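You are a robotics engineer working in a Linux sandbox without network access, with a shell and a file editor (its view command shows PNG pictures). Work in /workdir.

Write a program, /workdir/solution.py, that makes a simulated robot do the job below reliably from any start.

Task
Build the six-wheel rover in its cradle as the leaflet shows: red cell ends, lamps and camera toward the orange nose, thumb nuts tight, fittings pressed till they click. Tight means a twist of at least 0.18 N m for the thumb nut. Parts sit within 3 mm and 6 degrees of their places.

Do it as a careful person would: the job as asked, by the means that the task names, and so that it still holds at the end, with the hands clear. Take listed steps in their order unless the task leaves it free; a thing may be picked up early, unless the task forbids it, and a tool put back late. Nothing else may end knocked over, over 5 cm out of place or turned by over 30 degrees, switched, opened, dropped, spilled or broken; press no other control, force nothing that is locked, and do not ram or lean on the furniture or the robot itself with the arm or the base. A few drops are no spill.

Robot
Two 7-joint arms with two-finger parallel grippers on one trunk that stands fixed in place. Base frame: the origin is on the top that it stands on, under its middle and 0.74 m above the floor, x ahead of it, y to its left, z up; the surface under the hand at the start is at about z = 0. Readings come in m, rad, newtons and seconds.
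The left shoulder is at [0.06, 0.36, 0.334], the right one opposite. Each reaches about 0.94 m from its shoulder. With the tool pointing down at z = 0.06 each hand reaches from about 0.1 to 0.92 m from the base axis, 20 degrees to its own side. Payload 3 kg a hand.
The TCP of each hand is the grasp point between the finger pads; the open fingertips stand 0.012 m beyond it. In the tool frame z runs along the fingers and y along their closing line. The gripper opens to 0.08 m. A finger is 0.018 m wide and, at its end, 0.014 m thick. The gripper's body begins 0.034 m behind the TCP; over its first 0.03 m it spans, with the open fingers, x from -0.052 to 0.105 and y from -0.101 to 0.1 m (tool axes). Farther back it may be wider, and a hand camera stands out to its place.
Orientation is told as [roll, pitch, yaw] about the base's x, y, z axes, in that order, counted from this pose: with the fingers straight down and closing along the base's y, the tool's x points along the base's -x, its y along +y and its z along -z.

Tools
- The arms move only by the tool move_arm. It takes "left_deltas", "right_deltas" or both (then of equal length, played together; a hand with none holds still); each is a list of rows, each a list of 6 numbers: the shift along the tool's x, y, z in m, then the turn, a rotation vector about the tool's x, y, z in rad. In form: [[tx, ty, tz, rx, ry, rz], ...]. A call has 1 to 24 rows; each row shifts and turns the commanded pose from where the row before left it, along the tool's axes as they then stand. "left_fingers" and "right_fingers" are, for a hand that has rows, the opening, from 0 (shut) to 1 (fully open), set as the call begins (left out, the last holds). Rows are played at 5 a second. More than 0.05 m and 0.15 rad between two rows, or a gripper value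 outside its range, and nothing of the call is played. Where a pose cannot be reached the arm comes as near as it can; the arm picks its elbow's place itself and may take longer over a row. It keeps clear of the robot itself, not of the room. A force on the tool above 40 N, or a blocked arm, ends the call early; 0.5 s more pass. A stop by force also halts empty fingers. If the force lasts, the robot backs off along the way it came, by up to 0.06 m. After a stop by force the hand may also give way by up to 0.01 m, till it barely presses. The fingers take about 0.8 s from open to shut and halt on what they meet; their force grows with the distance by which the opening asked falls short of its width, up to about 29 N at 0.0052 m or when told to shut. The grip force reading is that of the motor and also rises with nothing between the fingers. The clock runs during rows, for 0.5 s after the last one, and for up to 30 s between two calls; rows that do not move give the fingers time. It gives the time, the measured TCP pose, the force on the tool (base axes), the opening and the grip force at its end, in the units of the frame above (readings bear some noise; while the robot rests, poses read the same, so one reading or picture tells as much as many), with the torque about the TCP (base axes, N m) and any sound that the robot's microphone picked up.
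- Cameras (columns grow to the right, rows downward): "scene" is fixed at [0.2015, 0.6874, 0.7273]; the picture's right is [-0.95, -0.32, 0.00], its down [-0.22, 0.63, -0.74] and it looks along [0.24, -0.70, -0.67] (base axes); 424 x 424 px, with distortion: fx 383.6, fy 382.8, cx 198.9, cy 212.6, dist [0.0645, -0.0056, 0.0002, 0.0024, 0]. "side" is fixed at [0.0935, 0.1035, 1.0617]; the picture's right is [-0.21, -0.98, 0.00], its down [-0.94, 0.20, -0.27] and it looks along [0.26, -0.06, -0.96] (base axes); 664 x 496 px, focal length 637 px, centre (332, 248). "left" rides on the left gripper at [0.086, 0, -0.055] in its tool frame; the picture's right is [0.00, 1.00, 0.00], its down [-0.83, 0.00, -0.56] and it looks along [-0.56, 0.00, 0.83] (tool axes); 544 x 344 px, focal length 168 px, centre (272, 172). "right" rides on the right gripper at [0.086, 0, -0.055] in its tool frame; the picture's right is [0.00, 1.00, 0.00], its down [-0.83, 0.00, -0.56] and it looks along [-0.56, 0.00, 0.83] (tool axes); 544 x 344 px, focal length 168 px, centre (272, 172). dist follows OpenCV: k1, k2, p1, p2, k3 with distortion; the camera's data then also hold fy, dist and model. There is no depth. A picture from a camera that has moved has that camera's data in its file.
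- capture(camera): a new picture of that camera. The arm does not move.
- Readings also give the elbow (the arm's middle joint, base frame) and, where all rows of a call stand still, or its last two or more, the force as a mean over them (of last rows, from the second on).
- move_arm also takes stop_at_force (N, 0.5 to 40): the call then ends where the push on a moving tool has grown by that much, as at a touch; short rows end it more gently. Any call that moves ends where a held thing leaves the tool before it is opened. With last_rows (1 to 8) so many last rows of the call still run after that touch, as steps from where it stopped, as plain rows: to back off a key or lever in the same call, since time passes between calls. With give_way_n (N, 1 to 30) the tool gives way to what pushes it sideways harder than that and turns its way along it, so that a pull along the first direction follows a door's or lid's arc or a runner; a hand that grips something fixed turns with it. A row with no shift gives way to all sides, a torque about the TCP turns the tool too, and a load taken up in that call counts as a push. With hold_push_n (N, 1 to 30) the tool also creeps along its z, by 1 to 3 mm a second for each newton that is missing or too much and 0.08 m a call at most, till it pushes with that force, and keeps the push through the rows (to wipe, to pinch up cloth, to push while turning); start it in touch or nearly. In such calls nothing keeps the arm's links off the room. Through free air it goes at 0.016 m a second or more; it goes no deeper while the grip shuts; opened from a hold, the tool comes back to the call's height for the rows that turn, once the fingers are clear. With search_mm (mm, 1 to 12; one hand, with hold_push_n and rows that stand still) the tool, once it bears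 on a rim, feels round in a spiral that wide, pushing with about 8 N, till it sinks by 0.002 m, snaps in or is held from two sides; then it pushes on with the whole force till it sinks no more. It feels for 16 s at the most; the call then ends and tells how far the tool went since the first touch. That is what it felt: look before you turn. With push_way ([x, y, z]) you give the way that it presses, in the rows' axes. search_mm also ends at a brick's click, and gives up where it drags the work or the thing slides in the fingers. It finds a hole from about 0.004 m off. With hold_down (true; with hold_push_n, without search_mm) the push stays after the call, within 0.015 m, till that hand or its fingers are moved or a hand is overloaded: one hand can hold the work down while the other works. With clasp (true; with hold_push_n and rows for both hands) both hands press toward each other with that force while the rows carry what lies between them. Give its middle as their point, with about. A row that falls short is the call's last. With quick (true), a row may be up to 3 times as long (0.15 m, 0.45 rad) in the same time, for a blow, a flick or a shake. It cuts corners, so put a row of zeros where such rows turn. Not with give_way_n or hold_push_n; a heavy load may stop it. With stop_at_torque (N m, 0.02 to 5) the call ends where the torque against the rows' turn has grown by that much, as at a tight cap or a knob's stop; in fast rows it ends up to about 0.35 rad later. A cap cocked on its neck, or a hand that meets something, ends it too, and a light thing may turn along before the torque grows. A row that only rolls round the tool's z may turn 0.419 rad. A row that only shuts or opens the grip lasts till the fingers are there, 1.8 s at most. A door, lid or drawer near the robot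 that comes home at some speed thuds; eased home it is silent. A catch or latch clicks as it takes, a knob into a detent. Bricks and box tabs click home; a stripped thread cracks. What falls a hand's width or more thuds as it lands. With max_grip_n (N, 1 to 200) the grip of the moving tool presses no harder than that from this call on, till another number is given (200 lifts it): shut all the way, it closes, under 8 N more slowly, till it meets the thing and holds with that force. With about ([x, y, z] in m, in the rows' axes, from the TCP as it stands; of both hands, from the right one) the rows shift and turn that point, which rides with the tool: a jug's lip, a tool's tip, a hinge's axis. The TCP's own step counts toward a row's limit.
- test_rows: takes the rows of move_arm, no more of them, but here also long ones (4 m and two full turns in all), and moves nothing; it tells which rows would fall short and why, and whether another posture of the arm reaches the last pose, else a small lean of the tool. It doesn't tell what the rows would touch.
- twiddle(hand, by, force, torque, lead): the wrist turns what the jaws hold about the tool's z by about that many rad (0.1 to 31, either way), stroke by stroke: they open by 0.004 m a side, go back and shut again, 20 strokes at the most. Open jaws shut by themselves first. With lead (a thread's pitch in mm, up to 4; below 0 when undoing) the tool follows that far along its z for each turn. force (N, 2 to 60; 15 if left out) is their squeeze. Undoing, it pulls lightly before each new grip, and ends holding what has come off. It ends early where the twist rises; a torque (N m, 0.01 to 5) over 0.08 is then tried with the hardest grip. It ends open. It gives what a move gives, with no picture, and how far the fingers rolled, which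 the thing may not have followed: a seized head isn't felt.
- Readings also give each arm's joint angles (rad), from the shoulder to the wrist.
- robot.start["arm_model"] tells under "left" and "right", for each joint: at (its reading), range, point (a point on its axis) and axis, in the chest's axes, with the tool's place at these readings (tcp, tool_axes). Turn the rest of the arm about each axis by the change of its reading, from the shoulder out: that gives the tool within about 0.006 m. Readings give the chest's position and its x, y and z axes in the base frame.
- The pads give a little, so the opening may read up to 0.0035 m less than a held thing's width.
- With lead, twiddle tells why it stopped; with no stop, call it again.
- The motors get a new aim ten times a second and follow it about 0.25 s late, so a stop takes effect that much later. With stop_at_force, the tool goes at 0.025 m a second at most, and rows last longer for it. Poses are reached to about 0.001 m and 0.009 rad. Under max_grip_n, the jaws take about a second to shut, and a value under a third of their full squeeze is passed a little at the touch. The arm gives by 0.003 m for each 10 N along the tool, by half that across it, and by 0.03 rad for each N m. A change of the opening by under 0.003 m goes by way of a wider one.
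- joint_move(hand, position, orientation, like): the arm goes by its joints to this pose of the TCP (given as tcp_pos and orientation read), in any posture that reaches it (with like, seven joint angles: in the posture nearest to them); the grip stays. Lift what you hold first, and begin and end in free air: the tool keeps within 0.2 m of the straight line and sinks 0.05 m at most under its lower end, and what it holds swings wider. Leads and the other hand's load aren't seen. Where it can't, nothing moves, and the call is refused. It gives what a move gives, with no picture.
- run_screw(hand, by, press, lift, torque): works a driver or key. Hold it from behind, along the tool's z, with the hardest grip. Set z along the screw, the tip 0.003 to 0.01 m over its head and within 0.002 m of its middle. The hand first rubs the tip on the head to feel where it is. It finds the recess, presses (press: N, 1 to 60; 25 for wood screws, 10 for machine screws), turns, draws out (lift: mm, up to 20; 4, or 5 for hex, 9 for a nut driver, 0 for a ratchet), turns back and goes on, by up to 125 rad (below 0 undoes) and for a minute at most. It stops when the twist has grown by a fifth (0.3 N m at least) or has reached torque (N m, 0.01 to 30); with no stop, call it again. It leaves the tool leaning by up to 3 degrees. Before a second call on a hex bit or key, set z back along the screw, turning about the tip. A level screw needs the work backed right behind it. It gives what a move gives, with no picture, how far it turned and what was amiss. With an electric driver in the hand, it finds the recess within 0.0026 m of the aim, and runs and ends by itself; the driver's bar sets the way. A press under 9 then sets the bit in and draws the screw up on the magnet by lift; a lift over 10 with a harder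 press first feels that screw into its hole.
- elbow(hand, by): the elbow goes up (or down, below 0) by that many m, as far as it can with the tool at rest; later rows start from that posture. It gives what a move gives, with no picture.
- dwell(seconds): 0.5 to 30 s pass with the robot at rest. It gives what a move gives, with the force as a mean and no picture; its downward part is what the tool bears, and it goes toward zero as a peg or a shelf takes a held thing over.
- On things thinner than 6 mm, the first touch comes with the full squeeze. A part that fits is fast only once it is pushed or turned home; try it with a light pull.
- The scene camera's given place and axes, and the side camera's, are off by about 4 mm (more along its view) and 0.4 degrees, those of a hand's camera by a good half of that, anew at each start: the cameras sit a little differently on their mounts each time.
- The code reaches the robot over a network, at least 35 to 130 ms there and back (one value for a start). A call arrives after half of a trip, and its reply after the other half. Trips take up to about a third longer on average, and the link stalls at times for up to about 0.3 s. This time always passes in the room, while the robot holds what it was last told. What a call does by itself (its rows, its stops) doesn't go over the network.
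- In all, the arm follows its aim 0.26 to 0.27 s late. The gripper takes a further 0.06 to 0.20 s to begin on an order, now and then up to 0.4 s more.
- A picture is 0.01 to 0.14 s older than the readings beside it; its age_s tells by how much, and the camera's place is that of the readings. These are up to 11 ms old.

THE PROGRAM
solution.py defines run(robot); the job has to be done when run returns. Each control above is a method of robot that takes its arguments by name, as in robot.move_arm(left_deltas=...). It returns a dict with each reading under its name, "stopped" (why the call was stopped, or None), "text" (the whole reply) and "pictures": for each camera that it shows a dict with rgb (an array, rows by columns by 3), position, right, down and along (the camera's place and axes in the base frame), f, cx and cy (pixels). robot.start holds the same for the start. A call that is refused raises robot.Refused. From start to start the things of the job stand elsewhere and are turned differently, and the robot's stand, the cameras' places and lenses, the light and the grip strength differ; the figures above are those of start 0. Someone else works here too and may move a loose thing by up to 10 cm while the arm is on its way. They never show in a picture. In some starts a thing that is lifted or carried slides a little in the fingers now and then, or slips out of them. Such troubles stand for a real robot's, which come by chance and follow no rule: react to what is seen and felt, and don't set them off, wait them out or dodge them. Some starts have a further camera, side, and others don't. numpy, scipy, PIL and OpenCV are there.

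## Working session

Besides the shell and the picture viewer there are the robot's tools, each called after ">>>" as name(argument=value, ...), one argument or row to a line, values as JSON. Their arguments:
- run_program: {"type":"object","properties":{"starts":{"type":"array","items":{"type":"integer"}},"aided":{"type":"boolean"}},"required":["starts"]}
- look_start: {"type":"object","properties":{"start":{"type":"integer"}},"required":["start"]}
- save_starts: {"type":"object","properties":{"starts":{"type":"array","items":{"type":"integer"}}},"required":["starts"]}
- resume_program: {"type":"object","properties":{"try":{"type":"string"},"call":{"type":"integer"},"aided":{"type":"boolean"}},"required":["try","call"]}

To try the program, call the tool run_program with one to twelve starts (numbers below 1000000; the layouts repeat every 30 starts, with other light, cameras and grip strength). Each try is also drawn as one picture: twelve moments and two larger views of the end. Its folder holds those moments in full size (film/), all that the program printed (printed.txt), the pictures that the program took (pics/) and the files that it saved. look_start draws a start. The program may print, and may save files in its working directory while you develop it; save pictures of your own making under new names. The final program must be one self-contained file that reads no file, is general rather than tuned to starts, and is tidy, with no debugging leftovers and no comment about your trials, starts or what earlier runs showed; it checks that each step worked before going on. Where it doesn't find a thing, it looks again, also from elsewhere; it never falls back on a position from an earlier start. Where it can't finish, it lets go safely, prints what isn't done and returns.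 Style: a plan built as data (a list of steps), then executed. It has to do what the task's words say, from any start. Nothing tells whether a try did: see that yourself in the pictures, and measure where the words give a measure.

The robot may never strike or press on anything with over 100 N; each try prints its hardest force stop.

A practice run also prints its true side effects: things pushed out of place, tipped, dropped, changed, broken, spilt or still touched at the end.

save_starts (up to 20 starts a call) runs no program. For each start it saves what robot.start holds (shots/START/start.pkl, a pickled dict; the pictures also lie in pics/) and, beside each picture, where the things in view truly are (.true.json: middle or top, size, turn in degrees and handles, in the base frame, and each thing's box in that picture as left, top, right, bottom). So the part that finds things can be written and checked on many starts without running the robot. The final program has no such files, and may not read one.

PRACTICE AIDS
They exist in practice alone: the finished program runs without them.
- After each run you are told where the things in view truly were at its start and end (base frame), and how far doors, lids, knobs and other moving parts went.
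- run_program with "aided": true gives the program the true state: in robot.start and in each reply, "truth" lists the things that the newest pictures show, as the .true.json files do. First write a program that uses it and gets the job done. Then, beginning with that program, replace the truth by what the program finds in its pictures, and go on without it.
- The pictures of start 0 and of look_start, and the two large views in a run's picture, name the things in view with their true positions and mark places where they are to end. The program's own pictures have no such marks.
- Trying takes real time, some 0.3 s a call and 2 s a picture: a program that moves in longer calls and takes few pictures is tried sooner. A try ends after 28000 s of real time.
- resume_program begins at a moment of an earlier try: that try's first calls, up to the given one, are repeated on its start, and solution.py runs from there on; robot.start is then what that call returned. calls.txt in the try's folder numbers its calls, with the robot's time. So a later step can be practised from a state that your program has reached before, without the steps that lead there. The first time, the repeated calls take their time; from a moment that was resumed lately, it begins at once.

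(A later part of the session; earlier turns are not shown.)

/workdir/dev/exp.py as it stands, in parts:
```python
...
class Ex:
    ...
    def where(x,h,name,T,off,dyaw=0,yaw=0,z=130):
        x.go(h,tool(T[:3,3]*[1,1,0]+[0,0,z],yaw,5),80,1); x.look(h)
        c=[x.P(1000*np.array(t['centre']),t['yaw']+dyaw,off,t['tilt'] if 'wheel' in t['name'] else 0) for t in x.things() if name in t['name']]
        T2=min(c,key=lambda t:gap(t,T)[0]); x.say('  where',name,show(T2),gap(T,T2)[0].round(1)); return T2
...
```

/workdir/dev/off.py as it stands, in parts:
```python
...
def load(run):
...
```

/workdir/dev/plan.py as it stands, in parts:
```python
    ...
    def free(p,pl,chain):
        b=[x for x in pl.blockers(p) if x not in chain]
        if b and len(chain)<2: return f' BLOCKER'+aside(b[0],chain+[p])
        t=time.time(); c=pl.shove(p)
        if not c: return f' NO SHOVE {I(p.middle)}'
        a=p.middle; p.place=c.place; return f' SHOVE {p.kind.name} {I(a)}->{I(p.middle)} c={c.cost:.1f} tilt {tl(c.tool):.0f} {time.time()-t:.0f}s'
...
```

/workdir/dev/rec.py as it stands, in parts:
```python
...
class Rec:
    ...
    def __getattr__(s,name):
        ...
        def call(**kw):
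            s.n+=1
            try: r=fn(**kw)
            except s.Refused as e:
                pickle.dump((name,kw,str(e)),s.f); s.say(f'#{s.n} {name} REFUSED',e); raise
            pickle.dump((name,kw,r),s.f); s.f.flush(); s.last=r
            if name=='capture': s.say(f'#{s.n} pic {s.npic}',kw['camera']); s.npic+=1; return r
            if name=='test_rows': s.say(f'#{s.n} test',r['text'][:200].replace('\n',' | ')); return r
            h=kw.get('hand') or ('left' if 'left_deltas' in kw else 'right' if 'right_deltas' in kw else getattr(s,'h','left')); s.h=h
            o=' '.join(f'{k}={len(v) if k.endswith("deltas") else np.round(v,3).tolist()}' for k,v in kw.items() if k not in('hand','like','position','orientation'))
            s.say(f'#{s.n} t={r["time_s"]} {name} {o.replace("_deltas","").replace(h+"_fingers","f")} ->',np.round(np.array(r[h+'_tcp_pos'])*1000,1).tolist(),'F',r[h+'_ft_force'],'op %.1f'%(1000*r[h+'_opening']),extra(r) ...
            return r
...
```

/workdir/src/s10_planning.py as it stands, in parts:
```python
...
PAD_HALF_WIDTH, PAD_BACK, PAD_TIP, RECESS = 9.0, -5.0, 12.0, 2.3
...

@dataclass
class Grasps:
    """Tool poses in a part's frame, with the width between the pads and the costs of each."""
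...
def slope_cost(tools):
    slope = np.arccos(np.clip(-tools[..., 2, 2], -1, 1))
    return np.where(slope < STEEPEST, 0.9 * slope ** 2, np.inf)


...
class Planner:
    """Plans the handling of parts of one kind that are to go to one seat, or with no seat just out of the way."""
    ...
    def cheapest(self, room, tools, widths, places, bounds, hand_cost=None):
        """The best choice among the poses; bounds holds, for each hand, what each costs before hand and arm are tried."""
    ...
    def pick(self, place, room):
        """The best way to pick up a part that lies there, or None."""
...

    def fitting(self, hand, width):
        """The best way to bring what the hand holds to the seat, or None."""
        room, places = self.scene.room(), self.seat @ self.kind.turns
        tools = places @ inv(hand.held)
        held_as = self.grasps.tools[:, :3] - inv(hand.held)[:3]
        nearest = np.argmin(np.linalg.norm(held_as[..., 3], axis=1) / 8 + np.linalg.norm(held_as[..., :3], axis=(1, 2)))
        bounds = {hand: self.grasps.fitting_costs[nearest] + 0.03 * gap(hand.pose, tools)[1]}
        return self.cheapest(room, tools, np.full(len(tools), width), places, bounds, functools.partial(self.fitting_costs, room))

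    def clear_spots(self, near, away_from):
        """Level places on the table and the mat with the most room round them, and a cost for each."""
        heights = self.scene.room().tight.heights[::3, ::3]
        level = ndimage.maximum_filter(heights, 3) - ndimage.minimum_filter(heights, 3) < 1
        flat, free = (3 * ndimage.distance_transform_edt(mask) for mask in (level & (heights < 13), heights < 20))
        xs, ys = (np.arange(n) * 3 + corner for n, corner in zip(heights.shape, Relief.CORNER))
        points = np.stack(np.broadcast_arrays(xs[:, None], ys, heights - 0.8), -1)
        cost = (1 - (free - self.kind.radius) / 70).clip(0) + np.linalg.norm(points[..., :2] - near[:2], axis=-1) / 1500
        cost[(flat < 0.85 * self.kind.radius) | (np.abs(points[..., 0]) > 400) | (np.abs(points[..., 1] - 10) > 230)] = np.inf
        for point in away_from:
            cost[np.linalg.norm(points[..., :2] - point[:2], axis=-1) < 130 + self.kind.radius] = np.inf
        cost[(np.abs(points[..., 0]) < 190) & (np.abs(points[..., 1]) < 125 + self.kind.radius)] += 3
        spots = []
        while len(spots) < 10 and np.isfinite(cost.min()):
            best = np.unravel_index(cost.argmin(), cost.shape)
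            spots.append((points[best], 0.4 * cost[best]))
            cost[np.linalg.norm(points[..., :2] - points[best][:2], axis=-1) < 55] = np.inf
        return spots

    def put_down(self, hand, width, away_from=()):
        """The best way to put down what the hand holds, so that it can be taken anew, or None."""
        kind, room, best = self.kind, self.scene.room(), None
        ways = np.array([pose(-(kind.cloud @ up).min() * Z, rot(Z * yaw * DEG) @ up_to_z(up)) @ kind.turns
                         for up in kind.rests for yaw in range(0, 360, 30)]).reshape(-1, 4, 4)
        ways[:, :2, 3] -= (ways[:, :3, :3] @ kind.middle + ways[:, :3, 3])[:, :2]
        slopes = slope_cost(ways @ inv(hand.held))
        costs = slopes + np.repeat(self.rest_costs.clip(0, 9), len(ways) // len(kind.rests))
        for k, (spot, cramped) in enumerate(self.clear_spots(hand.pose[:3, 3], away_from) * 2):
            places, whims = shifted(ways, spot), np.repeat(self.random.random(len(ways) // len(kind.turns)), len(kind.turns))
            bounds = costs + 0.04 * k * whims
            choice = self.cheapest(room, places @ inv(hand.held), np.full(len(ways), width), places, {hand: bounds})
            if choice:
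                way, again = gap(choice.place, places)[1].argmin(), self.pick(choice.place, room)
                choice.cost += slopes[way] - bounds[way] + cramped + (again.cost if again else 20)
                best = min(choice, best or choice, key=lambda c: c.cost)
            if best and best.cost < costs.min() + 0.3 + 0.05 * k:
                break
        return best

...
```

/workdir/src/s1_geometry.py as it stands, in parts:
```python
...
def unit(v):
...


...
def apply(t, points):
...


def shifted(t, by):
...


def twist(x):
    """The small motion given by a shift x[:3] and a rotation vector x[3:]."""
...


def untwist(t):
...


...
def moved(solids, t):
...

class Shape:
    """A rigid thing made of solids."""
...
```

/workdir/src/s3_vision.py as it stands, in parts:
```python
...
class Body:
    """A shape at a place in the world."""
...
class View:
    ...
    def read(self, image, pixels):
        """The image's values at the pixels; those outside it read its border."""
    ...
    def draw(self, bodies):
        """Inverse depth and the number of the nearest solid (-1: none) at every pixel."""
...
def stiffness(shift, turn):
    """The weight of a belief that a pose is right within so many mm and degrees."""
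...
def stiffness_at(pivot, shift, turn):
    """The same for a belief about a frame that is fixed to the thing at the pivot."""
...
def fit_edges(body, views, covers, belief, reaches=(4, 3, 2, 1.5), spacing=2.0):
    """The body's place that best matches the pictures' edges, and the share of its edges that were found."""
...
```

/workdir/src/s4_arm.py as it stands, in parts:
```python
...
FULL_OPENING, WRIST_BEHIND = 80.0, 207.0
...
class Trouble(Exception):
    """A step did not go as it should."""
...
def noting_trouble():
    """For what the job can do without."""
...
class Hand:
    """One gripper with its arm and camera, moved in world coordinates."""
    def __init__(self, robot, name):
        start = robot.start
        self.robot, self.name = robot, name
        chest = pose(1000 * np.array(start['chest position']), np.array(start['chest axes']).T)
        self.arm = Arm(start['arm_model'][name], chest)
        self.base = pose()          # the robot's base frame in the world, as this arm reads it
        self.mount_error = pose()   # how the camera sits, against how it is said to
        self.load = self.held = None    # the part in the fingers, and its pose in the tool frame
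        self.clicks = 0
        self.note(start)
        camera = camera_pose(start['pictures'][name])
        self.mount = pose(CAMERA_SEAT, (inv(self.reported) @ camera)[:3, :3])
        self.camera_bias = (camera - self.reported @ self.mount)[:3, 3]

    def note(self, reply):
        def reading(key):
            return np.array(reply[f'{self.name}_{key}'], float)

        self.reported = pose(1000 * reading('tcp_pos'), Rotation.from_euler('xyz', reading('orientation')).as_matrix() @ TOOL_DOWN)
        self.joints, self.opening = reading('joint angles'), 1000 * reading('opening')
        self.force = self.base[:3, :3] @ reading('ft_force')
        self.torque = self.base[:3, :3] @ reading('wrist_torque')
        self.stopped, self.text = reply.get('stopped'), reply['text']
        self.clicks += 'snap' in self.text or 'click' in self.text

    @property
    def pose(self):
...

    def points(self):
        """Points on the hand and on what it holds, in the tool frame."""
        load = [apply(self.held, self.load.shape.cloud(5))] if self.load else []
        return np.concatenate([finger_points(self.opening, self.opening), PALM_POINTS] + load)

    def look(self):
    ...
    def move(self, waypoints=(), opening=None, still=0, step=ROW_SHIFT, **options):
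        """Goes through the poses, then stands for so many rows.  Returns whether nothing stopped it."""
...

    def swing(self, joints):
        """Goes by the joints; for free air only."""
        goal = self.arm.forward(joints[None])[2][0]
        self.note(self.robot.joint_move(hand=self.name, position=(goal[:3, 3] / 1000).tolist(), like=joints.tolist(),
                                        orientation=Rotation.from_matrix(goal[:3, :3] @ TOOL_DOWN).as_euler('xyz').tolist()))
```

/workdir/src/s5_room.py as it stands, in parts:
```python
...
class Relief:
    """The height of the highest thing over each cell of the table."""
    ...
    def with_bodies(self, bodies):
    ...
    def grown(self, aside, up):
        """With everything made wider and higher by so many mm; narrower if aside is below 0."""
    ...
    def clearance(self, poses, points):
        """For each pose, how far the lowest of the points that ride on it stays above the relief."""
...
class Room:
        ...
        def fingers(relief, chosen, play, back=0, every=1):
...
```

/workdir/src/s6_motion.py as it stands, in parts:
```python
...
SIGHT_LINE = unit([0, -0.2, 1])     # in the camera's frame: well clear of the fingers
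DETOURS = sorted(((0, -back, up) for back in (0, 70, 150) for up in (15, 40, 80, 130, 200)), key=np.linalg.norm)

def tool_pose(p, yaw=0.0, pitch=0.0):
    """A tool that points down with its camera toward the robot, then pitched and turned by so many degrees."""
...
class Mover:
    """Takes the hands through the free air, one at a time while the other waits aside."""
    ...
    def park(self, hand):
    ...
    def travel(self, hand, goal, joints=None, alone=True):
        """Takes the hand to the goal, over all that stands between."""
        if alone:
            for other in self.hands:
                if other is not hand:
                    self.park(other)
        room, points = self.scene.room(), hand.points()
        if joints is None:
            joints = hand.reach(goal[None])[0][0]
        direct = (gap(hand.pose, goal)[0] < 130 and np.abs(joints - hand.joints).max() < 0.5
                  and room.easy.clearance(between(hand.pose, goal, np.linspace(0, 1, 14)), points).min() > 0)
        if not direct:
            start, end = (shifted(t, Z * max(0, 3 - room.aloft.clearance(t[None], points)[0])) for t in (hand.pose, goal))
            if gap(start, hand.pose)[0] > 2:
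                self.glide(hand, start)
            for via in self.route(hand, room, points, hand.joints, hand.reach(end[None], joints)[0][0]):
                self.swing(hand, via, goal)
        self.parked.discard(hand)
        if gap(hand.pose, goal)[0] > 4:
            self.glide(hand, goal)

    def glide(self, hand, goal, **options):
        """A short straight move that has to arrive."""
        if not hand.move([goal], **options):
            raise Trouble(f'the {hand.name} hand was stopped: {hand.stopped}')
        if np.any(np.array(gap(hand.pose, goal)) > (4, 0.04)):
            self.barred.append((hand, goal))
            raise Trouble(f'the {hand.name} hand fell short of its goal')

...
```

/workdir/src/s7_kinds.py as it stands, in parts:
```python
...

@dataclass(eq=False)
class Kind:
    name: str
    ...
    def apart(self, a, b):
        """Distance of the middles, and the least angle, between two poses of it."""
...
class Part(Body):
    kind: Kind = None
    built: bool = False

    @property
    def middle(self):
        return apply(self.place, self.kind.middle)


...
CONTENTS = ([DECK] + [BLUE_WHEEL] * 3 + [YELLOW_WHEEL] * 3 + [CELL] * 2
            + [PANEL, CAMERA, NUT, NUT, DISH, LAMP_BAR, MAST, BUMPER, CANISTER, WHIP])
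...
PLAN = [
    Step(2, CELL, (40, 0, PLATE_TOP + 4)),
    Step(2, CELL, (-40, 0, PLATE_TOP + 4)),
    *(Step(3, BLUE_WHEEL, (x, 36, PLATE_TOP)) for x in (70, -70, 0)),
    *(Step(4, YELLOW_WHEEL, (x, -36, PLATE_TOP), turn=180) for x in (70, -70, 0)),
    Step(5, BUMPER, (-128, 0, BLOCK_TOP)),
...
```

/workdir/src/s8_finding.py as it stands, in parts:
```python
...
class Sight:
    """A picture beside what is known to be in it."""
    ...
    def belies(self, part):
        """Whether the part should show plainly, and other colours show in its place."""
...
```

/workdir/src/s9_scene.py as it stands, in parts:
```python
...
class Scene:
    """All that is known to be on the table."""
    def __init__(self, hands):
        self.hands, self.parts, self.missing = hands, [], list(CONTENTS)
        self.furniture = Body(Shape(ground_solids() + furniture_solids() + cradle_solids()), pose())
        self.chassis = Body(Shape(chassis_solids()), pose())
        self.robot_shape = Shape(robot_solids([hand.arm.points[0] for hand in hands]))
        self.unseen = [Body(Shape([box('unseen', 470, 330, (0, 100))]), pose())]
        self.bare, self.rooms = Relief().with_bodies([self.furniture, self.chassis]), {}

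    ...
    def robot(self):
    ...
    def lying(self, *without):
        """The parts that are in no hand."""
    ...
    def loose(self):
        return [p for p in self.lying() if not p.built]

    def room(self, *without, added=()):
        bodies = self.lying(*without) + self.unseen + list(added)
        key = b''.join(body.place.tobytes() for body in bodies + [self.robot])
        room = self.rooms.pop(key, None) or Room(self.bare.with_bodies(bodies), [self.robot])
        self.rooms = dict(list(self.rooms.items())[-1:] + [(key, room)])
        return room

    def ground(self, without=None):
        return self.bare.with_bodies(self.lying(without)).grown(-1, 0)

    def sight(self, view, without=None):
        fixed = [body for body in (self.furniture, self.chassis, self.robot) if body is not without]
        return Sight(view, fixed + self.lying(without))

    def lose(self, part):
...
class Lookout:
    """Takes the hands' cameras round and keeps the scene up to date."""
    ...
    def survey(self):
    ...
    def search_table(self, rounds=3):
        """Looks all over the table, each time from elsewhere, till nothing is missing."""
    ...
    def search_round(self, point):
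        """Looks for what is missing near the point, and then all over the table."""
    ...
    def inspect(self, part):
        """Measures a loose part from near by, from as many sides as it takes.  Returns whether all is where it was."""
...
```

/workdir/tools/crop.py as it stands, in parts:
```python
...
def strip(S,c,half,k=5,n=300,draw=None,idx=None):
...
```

```bash
cd /workdir/src; python3 - <<'E'
def sub(f,a,b,n=1):
    s=open(f).read(); assert s.count(a)==n,(f,a,s.count(a)); open(f,'w').write(s.replace(a,b))
f='s4_arm.py'
sub(f,'''        self.clicks = 0
''','''        self.width = 0.0                # of that part between the pads
        self.clicks, self.slipped = 0, False
''')
sub(f,'''        self.clicks += 'snap' in self.text or 'click' in self.text
''','''        self.clicks += 'snap' in self.text or 'click' in self.text
        self.slipped |= 'left the tool' in (self.stopped or '')
''')
sub(f,'''    def points(self):''','''    def grips(self, width):
        """Whether the shut fingers have something of that width between them."""
        return not self.slipped and max(width - 5, 0.3 * width) < self.opening < width + 3

    def points(self):''')
sub(f,'''    def swing(self, joints):''','''    def set_fingers(self, opening):
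        self.move(opening=opening, still=1)
        self.slipped = False

    def push_down(self, force, **options):
        return self.move(still=5, hold_push_n=force, push_way=(-self.pose[2, :3]).tolist(), **options)

    def twiddle(self, **options):
        self.note(self.robot.twiddle(hand=self.name, **options))

    def swing(self, joints):''')
f='s6_motion.py'
sub(f,'''            self.glide(hand, goal)

    def glide''','''            self.glide(hand, goal, step=CAREFUL_STEP)

    def glide''')
sub(f,"DETOURS = ","CAREFUL_STEP = 20.0     # a row's length near things\nDETOURS = ")
f='s9_scene.py'
sub(f,"Relief().with_bodies([self.furniture, self.chassis]), {}","Relief().with_bodies([self.furniture]), {}")
sub(f,"bodies = self.lying(*without) + self.unseen + list(added)","bodies = [self.chassis, *self.lying(*without), *self.unseen, *added]")
sub(f,"self.bare.with_bodies(self.lying(without)).grown(-1, 0)","self.bare.with_bodies([self.chassis, *self.lying(without)]).grown(-1, 0)")
sub(f,'''        fixed = [body for body in (self.furniture, self.chassis, self.robot) if body is not without]
        return Sight(view, fixed + self.lying(without))
''','''        return Sight(view, [self.furniture, self.chassis, self.robot, *self.lying(without)])

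    def cover(self, view, *without):
        """The inverse depth of all else in a picture."""
        bodies = [body for body in (self.furniture, self.chassis, *self.lying()) if body not in without]
        if view.hand.load:
            bodies.append(Body(view.hand.load.shape, view.tool @ view.hand.held))
        return cv2.dilate(view.draw(bodies)[0], np.ones((3, 3), np.uint8))

    def rover(self):
        return [self.chassis] + [part for part in self.parts if part.step]

    def carrier(self, step):
        """The body that the step's part is to sit on."""
        return next((part for part in self.rover()[1:] if part.kind is step.on), self.chassis)

    def seat(self, step):
        return self.carrier(step).place @ step.seat
''')
sub(f,"if not p.built]","if not p.step]")
f='s7_kinds.py'
sub(f,"    built: bool = False\n","    step: 'Step' = None     # by which it has been built in\n")
sub(f,"@dataclass\nclass Step:","@dataclass(eq=False)\nclass Step:")
f='s10_planning.py'
sub(f,"def fitting(self, hand, width):","def fitting(self, hand):")
sub(f,"np.full(len(tools), width), places, bounds, functools","np.full(len(tools), hand.width), places, bounds, functools")
sub(f,"def put_down(self, hand, width, away_from=()):","def put_down(self, hand, away_from=()):")
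sub(f,'''            bounds = costs + 0.04 * k * whims
            choice = self.cheapest(room, places @ inv(hand.held), np.full(len(ways), width), places, {hand: bounds})''','''            bounds = np.where(room.easy.clearance(places, kind.feet) > -3.5, costs + 0.04 * k * whims, np.inf)
            choice = self.cheapest(room, places @ inv(hand.held), np.full(len(ways), hand.width), places, {hand: bounds})''')
sub(f,"(flat < 0.85 * self.kind.radius)","(flat < min(0.85 * self.kind.radius, 60))")
sub(f,'''    def clear_spots(''','''    def press(self, place):
        """The best pose of the shut fingers just over the top of a part that stands there, or None."""
        tip = apply(place, (self.kind.top + 2) * Z)
        tools = np.array([tool_pose(tip, yaw, pitch) @ pose(-(PAD_TIP + PAD_HALF_WIDTH * abs(np.tan(pitch * DEG))) * Z)
                          for yaw in range(0, 360, 15) for pitch in (0, 15, -15, 30, -30)])
        bounds = {hand: 2 * slope_cost(tools) + 0.2 * (hand in self.mover.parked) for hand in self.mover.hands}
        return self.cheapest(self.scene.room(), tools, np.zeros(len(tools)), [place] * len(tools), bounds)

    def clear_spots(''')
E
cat > s11_handling.py <<'E'
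from s10_planning import *  # SECTION

# ======================================================================================
# Handling the parts.
# ======================================================================================

HOVER, TOUCH, PUSH = 45.0, 5.0, 20.0    # mm before a grasp; N at a touch and to push a part home
SUNK = 2.0                              # mm over its seat, at most, for a part that is in
TIGHT, NUT_PITCH, NUT_RUN_IN = 0.25, 1.25, 8.5      # N m; mm a turn; mm over its seat once it is on the stud


class Handler:
    """Picks parts up, puts them down and builds them in."""

    def __init__(self, mover, scene):
        self.mover, self.scene = mover, scene

    def withdraw(self, hand, by=HOVER):
        hand.move([hand.pose @ pose(-by * Z)], step=CAREFUL_STEP / 2)

    def lift(self, hand, by):
        if not hand.move([shifted(hand.pose, by * Z)], step=CAREFUL_STEP / 2):
            raise Trouble(f'the {hand.name} hand was stopped: {hand.stopped}')

    def let_go(self, hand):
        """Opens the fingers as far as there is room, and draws them back."""
        part, play = hand.load, self.scene.room().play(hand.pose, hand.width)
        hand.set_fingers(hand.width + 2 * play)
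        part.place, hand.load = hand.pose @ hand.held, None
        self.withdraw(hand, self.standoff(hand, hand.pose))

    def standoff(self, hand, tool):
        """How far back from the pose the open fingers are clear of everything."""
        backs = HOVER + np.arange(0, 61, 15)
        return backs[np.argmax(self.scene.room().easy.clearance(tool @ pose(-np.outer(backs, Z)), hand.points()) > 0)]

    def take(self, part, choice):
        hand = choice.hand
        hand.set_fingers(choice.width + 2 * self.scene.room(part).play(choice.tool, choice.width))
        back = self.standoff(hand, choice.tool)
        self.mover.travel(hand, choice.tool @ pose(-back * Z), choice.joints)
        view = hand.look()
        belief = stiffness_at(inv(part.place) @ pose(part.middle), (2, 2, 0.1), (0.3, 0.3, 4))
        place, support = fit_edges(part, [view], [self.scene.cover(view, part)], belief, (5, 4, 3, 2, 1.5))
        shift, turn = part.kind.apart(part.place, place)
        if support < 0.3 or shift > 5 or turn > 0.15 or self.scene.sight(view).belies(part):
            raise Trouble(f'the {part.kind.name} is no longer where it was')
        tool, part.place = place @ inv(part.place) @ choice.tool, place
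        if not hand.move([tool @ pose((12 - back) * Z), tool], stop_at_force=TOUCH) and gap(hand.pose, tool)[0] > 2:
            self.mover.barred.append((hand, tool))
            self.withdraw(hand, back)
            raise Trouble(f'the fingers met something on their way to the {part.kind.name}')
        opening = hand.opening
        hand.set_fingers(0)
        if not hand.grips(choice.width):
            found = hand.opening
            hand.set_fingers(opening)
            self.withdraw(hand, back)
            raise Trouble(f'the fingers shut to {found:.0f} mm on the {part.kind.name}')
        along_pads = twist(untwist(inv(hand.pose) @ tool) * (1, 0, 1, 0, 1, 0))
        hand.load, hand.held, hand.width = part, along_pads @ inv(choice.tool) @ choice.place, choice.width
        self.lift(hand, 25)

    def measure_hold(self, hand, view):
        """The pose of the load in the tool's frame; if it has slid in the fingers, the hand learns of it."""
        def fitted(shift, turn, reaches):
            belief = stiffness_at(inv(hand.held), shift, turn)
            place, support = fit_edges(Body(hand.load.shape, view.tool @ hand.held), [view], [np.zeros(view.free.shape)], belief, reaches)
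            return inv(view.tool) @ place, support

        if not hand.grips(hand.width):
            raise Trouble(f'the {hand.load.kind.name} is no longer held as it was')
        held, support = fitted((0.5, 0.15, 0.15), (0.4, 1, 0.4), (3, 2, 1.5, 1.5))
        slid, slid_support = fitted((4, 0.3, 4), (1, 10, 1), (10, 8, 6, 4, 3, 2, 1.5, 1.5))
        if slid_support > support + 0.12:
            hand.held = held = slid
        return held

    def put_down(self, hand, choice):
        self.mover.travel(hand, shifted(choice.tool, 20 * Z), choice.joints)
        tool = choice.place @ inv(self.measure_hold(hand, hand.look()))
        hand.move([shifted(tool, 12 * Z), shifted(tool, -5 * Z)], stop_at_force=3)
        if hand.pose[2, 3] - tool[2, 3] > 6 and not hand.slipped:
            self.mover.barred.append((hand, tool))
            self.lift(hand, 25)
            raise Trouble(f'something is in the way where the {hand.load.kind.name} was to be put down')
        self.let_go(hand)

    def shove(self, part, choice):
        hand = choice.hand
        hand.set_fingers(0)
        self.mover.travel(hand, shifted(choice.tool, 30 * Z), choice.joints)
        if hand.move([choice.tool, shifted(choice.tool, choice.stroke)], stop_at_force=TOUCH):
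            part.place = choice.place
        else:
            self.mover.barred.append((hand, choice.tool))
        hand.move([shifted(hand.pose, -2 * unit(choice.stroke))])
        self.lift(hand, 30)

    def measure_rover(self, step, views):
        """Brings the rover's place up to date by the edges of what the step's part is to sit on."""
        carrier = self.scene.carrier(step)
        bodies = [carrier] + [part for part in self.scene.rover()[1:] if part.step.on is step.on]
        shape = Shape([solid for body in bodies for solid in moved(body.shape.solids, body.place)])
        belief = stiffness_at(self.scene.seat(step), (1, 1, 0.15), (0.05, 0.05, 0.5))
        change, support = fit_edges(Body(shape, pose()), views, [self.scene.cover(v, *bodies) for v in views], belief, (5, 3, 2, 1.5), 3)
        if support > 0.25:
            for body in self.scene.rover():
                body.place = twist(untwist(change) * (1, 1, 0, 0, 0, 1)) @ body.place

    def offer(self, hand, step, choice):
        """Brings the load close over its seat, and returns the tool's pose for having it in."""
        turn, views = inv(self.scene.seat(step)) @ choice.place, []
        clear = 4 - min(self.scene.room().tight.clearance(choice.place[None], step.kind.cloud)[0], -10)
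        self.mover.travel(hand, shifted(choice.tool, (clear + 25) * Z), choice.joints)
        for height in (clear, clear - 1, clear - 2):
            views.append(hand.look())
            hand_held = self.measure_hold(hand, views[-1])
            self.measure_rover(step, views[-2:])
            tool = self.scene.seat(step) @ turn @ inv(hand_held)
            if np.any(np.array(gap(tool, choice.tool)) > (14, 0.35)):
                raise Trouble(f'the {step.kind.name} has slid in the fingers')
            aside = np.linalg.norm((hand.pose @ hand_held - self.scene.seat(step))[:2, 3])
            if len(views) > 1 and aside < 1.5:
                break
            self.mover.glide(hand, shifted(tool, height * Z), step=CAREFUL_STEP / 2, still=1)
        return tool

    def insert(self, hand, step, tool):
        """Lowers the load, feeling for its holes if need be.  Returns whether it went in."""
        def is_in():
            limit = NUT_RUN_IN if step.kind.fastening == 'screw' else SUNK
            return hand.clicks > clicks or hand.pose[2, 3] - tool[2, 3] < limit

        clicks, height = hand.clicks, hand.pose[2, 3] - tool[2, 3]
        hand.move([shifted(tool, (height - 2) * Z), shifted(tool, -4 * Z)], stop_at_force=1.4 * TOUCH)
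        if not is_in() and not hand.slipped:
            hand.push_down(PUSH if step.kind.fastening == 'click' else PUSH / 2, search_mm=4)
        if step.kind.fastening == 'click' and hand.clicks == clicks and is_in() and not hand.slipped:
            hand.push_down(PUSH)
        if hand.slipped:
            raise Trouble(f'the {step.kind.name} left the fingers')
        return is_in()

    def press(self, choice):
        """Presses a part home with the shut fingers."""
        hand = choice.hand
        hand.set_fingers(0)
        self.mover.travel(hand, shifted(choice.tool, 12 * Z), choice.joints)
        hand.move([shifted(choice.tool, -12 * Z)], stop_at_force=1.3 * PUSH)
        self.lift(hand, HOVER)

    def tighten(self, hand, tool):
        """Runs the nut that the hand holds down its stud.  Returns whether it got tight at its seat."""
        part, tight = hand.load, False
        for _ in range(4):
            hand.twiddle(by=31, force=30, torque=TIGHT, lead=NUT_PITCH)
            tight = 'rose to the torque' in hand.text
            if tight or 'on nothing' in hand.text:
                break
        part.place, hand.load = hand.pose @ hand.held, None
        self.withdraw(hand)
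        return tight

    def is_seated(self, part, step, view):
        """Whether the picture shows the part within its seat's tolerance."""
        seated = Part(part.shape, self.scene.seat(step), part.kind)
        place, support = fit_edges(seated, [view], [self.scene.cover(view, part)], stiffness(1, 2), (5, 4, 3, 2, 1.5))
        shift, turn = part.kind.apart(seated.place, place)
        return support > 0.3 and shift < 2.5 and turn < 5 * DEG and not self.scene.sight(view, part).belies(seated)

    def build_in(self, hand, step, planner):
        """Takes the load to its seat and makes it fast there."""
        part, clicks = hand.load, sum(each.clicks for each in self.mover.hands)
        for _ in range(3):
            choice = planner.fitting(hand)
            if choice is None:
                raise Trouble(f'the {part.kind.name} cannot be brought to its seat in this hold')
            tool = self.offer(hand, step, choice)
            if self.insert(hand, step, tool):
                break
            self.lift(hand, 20)
        else:
            raise Trouble(f'the {part.kind.name} does not go in')
        if part.kind.fastening == 'screw':
            fast = self.tighten(hand, tool)
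        else:
            self.let_go(hand)
            fast = part.kind.fastening == 'set' or sum(each.clicks for each in self.mover.hands) > clicks
        if not fast and part.kind.top:
            part.place = self.scene.seat(step)
            choice = planner.press(part.place)
            if choice:
                self.press(choice)
                hand, fast = choice.hand, sum(each.clicks for each in self.mover.hands) > clicks
        if not self.is_seated(part, step, hand.look()):
            raise Trouble(f'the {part.kind.name} is not in its seat')
        if not fast:
            raise Trouble(f'the {part.kind.name} is not fast')
        part.place, part.step = self.scene.seat(step), step
E
cat > s12_job.py <<'E'
from s11_handling import *  # SECTION

# ======================================================================================
# The job.
# ======================================================================================

ROUNDS_PER_STEP = 14
FIRST_IDEA = pose((300, 0, 0), rot(-90 * DEG * Z))  # of the cradle in the base frame: as near as it may stand


class Job:
    def __init__(self, robot):
        self.hands = [Hand(robot, name) for name in ('left', 'right')]
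        for hand in self.hands:
            hand.base = inv(FIRST_IDEA)
        self.scene = Scene(self.hands)
        self.mover = Mover(robot, self.hands, self.scene)
        self.lookout, self.handler = Lookout(self.mover, self.scene), Handler(self.mover, self.scene)

    def planner(self, kind, seat=None):
        return Planner(self.mover, self.scene, kind, seat)

    def not_done(self):
        return [step for step in PLAN if all(part.step is not step for part in self.scene.parts)]

    def begin(self):
        """Draws the hands back from the wall and its shelf, and looks round."""
        for hand in self.hands:
            x, _, z = hand.reported[:3, 3]
            back = shifted(hand.reported, min(450 - x, 0) * X)
            hand.move([hand.base @ back, hand.base @ shifted(back, max(340 - z, 0) * Z)], opening=FULL_OPENING)
        self.lookout.survey()

    def unload(self, away_from=()):
        """Puts down what the hands hold, and looks for what they have lost."""
        for hand in self.hands:
            if hand.load and not hand.slipped and hand.opening > 1:
                choice = self.planner(hand.load.kind).put_down(hand, away_from)
                if choice is None:
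                    raise Trouble(f'there is nowhere to put the {hand.load.kind.name} down')
                self.handler.put_down(hand, choice)
            elif hand.load:
                part, hand.load = hand.load, None
                self.scene.lose(part)
                self.handler.lift(hand, 30)
                self.lookout.search_round(hand.pose[:3, 3])

    def fetch(self, part, planner, waiting=()):
        """Picks the part up and returns the hand that has it, or else makes room for that."""
        if not self.lookout.inspect(part):
            raise Trouble('things have been moved')
        choice = planner.pick(part.place, self.scene.room(part))
        if choice:
            self.handler.take(part, choice)
            return choice.hand
        blockers = [other for other in planner.blockers(part) if other not in waiting]
        if blockers and len(waiting) < 2:
            return self.move_aside(blockers[0], (*waiting, part))
        choice = planner.shove(part)
        if choice is None:
            raise Trouble(f'the {part.kind.name} cannot be got at')
        self.handler.shove(part, choice)

    def move_aside(self, part, waiting=()):
        if self.fetch(part, self.planner(part.kind), waiting):
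            self.unload([other.middle for other in waiting])

    def in_the_way(self, step):
        """A loose part that lies under the step's seat, or that could not be picked up once the seat is taken."""
        built = Body(step.kind.shape, self.scene.seat(step))
        for part in self.scene.loose():
            if np.linalg.norm((part.middle - built.place[:3, 3])[:2]) < 170:
                under = Relief().with_bodies([part]).grown(2, 2).clearance(built.place[None], step.kind.cloud)[0] < 0
                if part.kind is not step.kind and under:
                    return part
                if part.kind is not step.kind and not self.planner(part.kind).pick(part.place, self.scene.room(part, added=[built])):
                    return part

    def advance(self, step):
        """Does the step, or the next thing that it needs."""
        self.unload()
        if all(part.kind is not step.kind for part in self.scene.loose()):
            self.lookout.search_table()
        parts = [part for part in self.scene.loose() if part.kind is step.kind]
        if not parts:
            raise Trouble(f'no {step.kind.name} is to be seen')
        obstacle = self.in_the_way(step)
        if obstacle:
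            return self.move_aside(obstacle)
        planner = self.planner(step.kind, self.scene.seat(step))
        picks = [planner.pick(part.place, self.scene.room(part)) for part in parts]
        hand = self.fetch(parts[np.argmin([pick.cost if pick else np.inf for pick in picks])], planner)
        if hand and planner.fitting(hand):
            self.handler.build_in(hand, step, planner)
        elif hand:
            choice = planner.put_down(hand)
            if choice:
                self.handler.put_down(hand, choice)

    def carry_out(self, step):
        for _ in range(ROUNDS_PER_STEP):
            try:
                self.advance(step)
            except Trouble as trouble:
                print(f'In {step}: {trouble}.')
            if step not in self.not_done():
                return print(f'Done: {step}.')
        raise Trouble(f'{step} does not succeed')

    def finish(self):
        with noting_trouble():
            self.unload()
        for hand in self.hands:
            with noting_trouble():
                self.mover.park(hand)
        for step in self.not_done():
            print(f'Not done: {step}.')


def run(robot):
    job = Job(robot)
    try:
        job.begin()
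        for step in PLAN:
            job.carry_out(step)
    except Trouble as trouble:
        print(f'Giving up: {trouble}.')
    job.finish()
E
cd ../dev; cat > harness.py <<'E'
"""development harness: logs, snapshots, resume"""
import sys,re,os,json,pickle,builtins,traceback,resource,io; sys.path[:0]=['/workdir/src','/workdir/dev']
os.environ['OMP_NUM_THREADS']=os.environ['OPENBLAS_NUM_THREADS']='1'
import s12_job,s11_handling,s9_scene,s8_finding,s10_planning
from s12_job import *
from rec import *
np.set_printoptions(suppress=True,precision=2,linewidth=200)
KINDS=list(dict.fromkeys(CONTENTS))
def shared(robot): return [robot]+KINDS+[k.shape for k in KINDS]+PLAN
def dump(obj,robot,path):
    ids={id(o):i for i,o in enumerate(shared(robot))}
    class P(pickle.Pickler):
        def persistent_id(s,o): return ids.get(id(o))
    P(open(path,'wb')).dump(obj)
def restore(robot,path):
    class U(pickle.Unpickler):
        def persistent_load(s,i): return shared(robot)[i]
    job=U(open(path,'rb')).load(); sc=job.scene; sc.bare=Relief().with_bodies([sc.furniture]); return job
def snapshot(job,rb):
    sc=job.scene; bare,rooms=sc.bare,sc.rooms; sc.bare,sc.rooms=None,{}
    dump(job,rb,f'snap_{rb.n}.pkl'); sc.bare,sc.rooms=bare,rooms
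I=lambda v:np.round(v).astype(int).tolist()
tl=lambda T:np.arccos(-T[2,2].clip(-1,1))/DEG
def tw(T): return (untwist(T)/[1,1,1,DEG,DEG,DEG]).round(1).tolist()
def watch(cls,name,before=None,after=None):
    fn=getattr(cls,name)
    def w(*a,**k):
        if before: before(*a,**k)
        r=fn(*a,**k)
        if after: after(r,*a,**k)
        return r
    setattr(cls,name,w)
def instrument(rb):
    say=rb.say
    def fitlog(r,body,views,*a,**k):
        who=sys._getframe(2).f_code.co_name; P=views[-1].tool if who=='fitted' else pose(apply(body.place,body.shape.centres.mean(0)))
        say('  fit',who,'sup %.2f'%r[1],tw(inv(P)@r[0]@inv(body.place)@P))
    watch(s11_handling,'fit_edges',after=fitlog)
    watch(Job,'advance',before=lambda j,st:(snapshot(j,rb),say(f'== #{rb.n} {st} cpu {time.process_time():.0f}')))
    watch(Finder,'best_way_round',after=lambda g,*a:sys._getframe(2).f_code.co_name=='inspect' and say('  guess',g.kind.name,I(apply(g.place,g.kind.middle)),'up',g.place[2,:3].round(2),'m %.2f s %.2f lead %.0f'%(g.match,g.support,min(g.lead,999))))
    watch(Scene,'find_missing',after=lambda r,sc,*a:say('  scene',[(p.kind.name,I(p.middle)) for p in sc.loose()],'missing',[k.name for k in sc.missing]))
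    ch=lambda c:f'{c.hand.name} c={c.cost:.2f} tilt {tl(c.tool):.0f} w={c.width:.1f} g={I((inv(c.place)@c.tool)[:3,3])} at {I(c.place[:3,3])} up {c.place[2,:3].round(2)}'
    watch(Handler,'take',before=lambda s,p,c:say('> take',p.kind.name,ch(c)))
    watch(Handler,'put_down',before=lambda s,h,c:say('> put',ch(c)))
    watch(Handler,'shove',before=lambda s,p,c:say('> shove',p.kind.name,ch(c),I(c.stroke)))
    watch(Handler,'offer',before=lambda s,h,st,c:say('> offer',ch(c)))
    watch(Handler,'press',before=lambda s,c:say('> press',ch(c)))
    def ins(s,h,st,tool,*a): rb.goal=(h,tool); say('> insert from',(h.pose-tool)[:3,3].round(1))
    watch(Handler,'insert',before=ins,after=lambda r,*a:setattr(rb,'goal',None))
    rb.goal=None
    watch(Hand,'move',after=lambda r,h,*a,**k:rb.goal and say('  rel',(h.pose-rb.goal[1])[:3,3].round(1),'F',h.force.round(1),'T',h.torque.round(2)))
    watch(Handler,'tighten',after=lambda r,s,h,tool:say('  tight',r,(h.pose-tool)[:3,3].round(1)))
def make(resume=None,until=None):
    def run(robot):
        rb=Rec(robot); out=builtins.print; instrument(rb); notes=[]
        def quiet(*a,**k):
            if 'file' in k: return out(*a,**k)
            rb.say('!!',*a); notes.append(' '.join(map(str,a)))
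        builtins.print=quiet
        try:
            if resume:
                d,n=resume; job=restore(rb,f'/workdir/runs/{d}/snap_{n}.pkl'); rb.n=n
                for h in job.hands:
                    if 'left_tcp_pos' in robot.start: h.note(robot.start)
                try:
                    for step in job.not_done()[:until]: job.carry_out(step)
                except Trouble as t: print('Giving up',t)
                if not until: job.finish()
            else: s12_job.run(rb)
        except Exception: rb.say(traceback.format_exc()); notes.append('CRASH '+traceback.format_exc().strip().split('\n')[-1])
        finally: builtins.print=out
        done=sum(n.startswith('Done') for n in notes); rest=[n for n in notes if not n.startswith(('Done','Not done'))]
        msg=f'done {done} troubles {len(rest)} t={rb.t:.0f} cpu {time.process_time():.0f} mem {resource.getrusage(0).ru_maxrss//1024} '+(rest[-1][:100] if rest and done<19 else '')
        rb.say('END',msg); print(msg)
    return run
E
sed -i "s/h=kw.get('hand') or/s.t=r['time_s']; h=kw.get('hand') or/" rec.py
cat > /workdir/solution.py <<'E'
import sys; sys.path.insert(0,'/workdir/dev')
from harness import make
run=make()
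E
cd /workdir; python3 -c "import solution"
```

```text
(no output)
```

>>> run_program(
  starts=[11],
)

```text
start 11: the program ran to its end; ended at 547 s after 343 calls; force stops 0; side effects: none; picture: runs/023_start11/film.png
truly, at the start (base frame, m): rover deck middle [0.482, 0.014, 0.036], turned -85.0 degrees; sample canister middle [0.364, -0.159, 0.027], turned -131.0 degrees; green cell middle [0.509, 0.178, 0.019], turned 23.0 degrees; green cell middle [0.588, 0.371, 0.009], turned 144.0 degrees; yellow wheel unit middle [0.313, 0.253, 0.039], turned -90.0 degrees; yellow wheel unit middle [0.258, 0.376, 0.039], turned -103.0 degrees; yellow wheel unit middle [0.233, 0.276, 0.039], turned 49.0 degrees; blue wheel unit middle [0.259, -0.296, 0.039], turned 148.0 degrees; blue wheel unit middle [0.259, -0.142, 0.039], turned -150.0 degrees; blue wheel unit middle [0.425, -0.3, 0.039], turned 107.0 degrees; headlamp bar middle [0.252, -0.004, 0.019], turned -115.0 degrees; rear bumper middle [0.418, 0.214, 0.018], turned -3.0 degrees; thumb nut middle [0.464, 0.372, 0.017], turned -13.0 degrees; thumb nut middle [0.351, 0.399, 0.017], turned -7.0 degrees; camera mast middle [0.5, -0.13, 0.055], turned -90.0 degrees; rover camera middle [0.445, -0.204, 0.021], turned -157.0 degrees
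truly, at the end (base frame, m): rover deck middle [0.499, 0.028, 0.036], turned -84.0 degrees; sample canister middle [0.383, -0.147, 0.027], turned -130.0 degrees; green cell middle [0.366, 0.106, 0.053], turned -90.0 degrees; green cell middle [0.367, 0.026, 0.051], turned -89.0 degrees; yellow wheel unit middle [0.327, 0.265, 0.039], turned -89.0 degrees; yellow wheel unit middle [0.269, 0.384, 0.039], turned -102.0 degrees; yellow wheel unit middle [0.237, 0.276, 0.039], turned 50.0 degrees; blue wheel unit middle [0.189, -0.113, 0.029], turned 120.0 degrees; blue wheel unit middle [0.414, -0.004, 0.051], turned -90.0 degrees; blue wheel unit middle [0.413, 0.136, 0.054], turned -88.0 degrees; headlamp bar middle [0.269, 0.007, 0.019], turned -115.0 degrees; rear bumper middle [0.432, 0.227, 0.018], turned -2.0 degrees; thumb nut middle [0.476, 0.386, 0.017], turned -12.0 degrees; thumb nut middle [0.363, 0.411, 0.017], turned -7.0 degrees; camera mast middle [0.519, -0.116, 0.055], turned -89.0 degrees; rover camera middle [0.464, -0.191, 0.021], turned -156.0 degrees
done 4 troubles 15 t=547 cpu 93 mem 283 Going on without that: the right hand fell short of its goal
```

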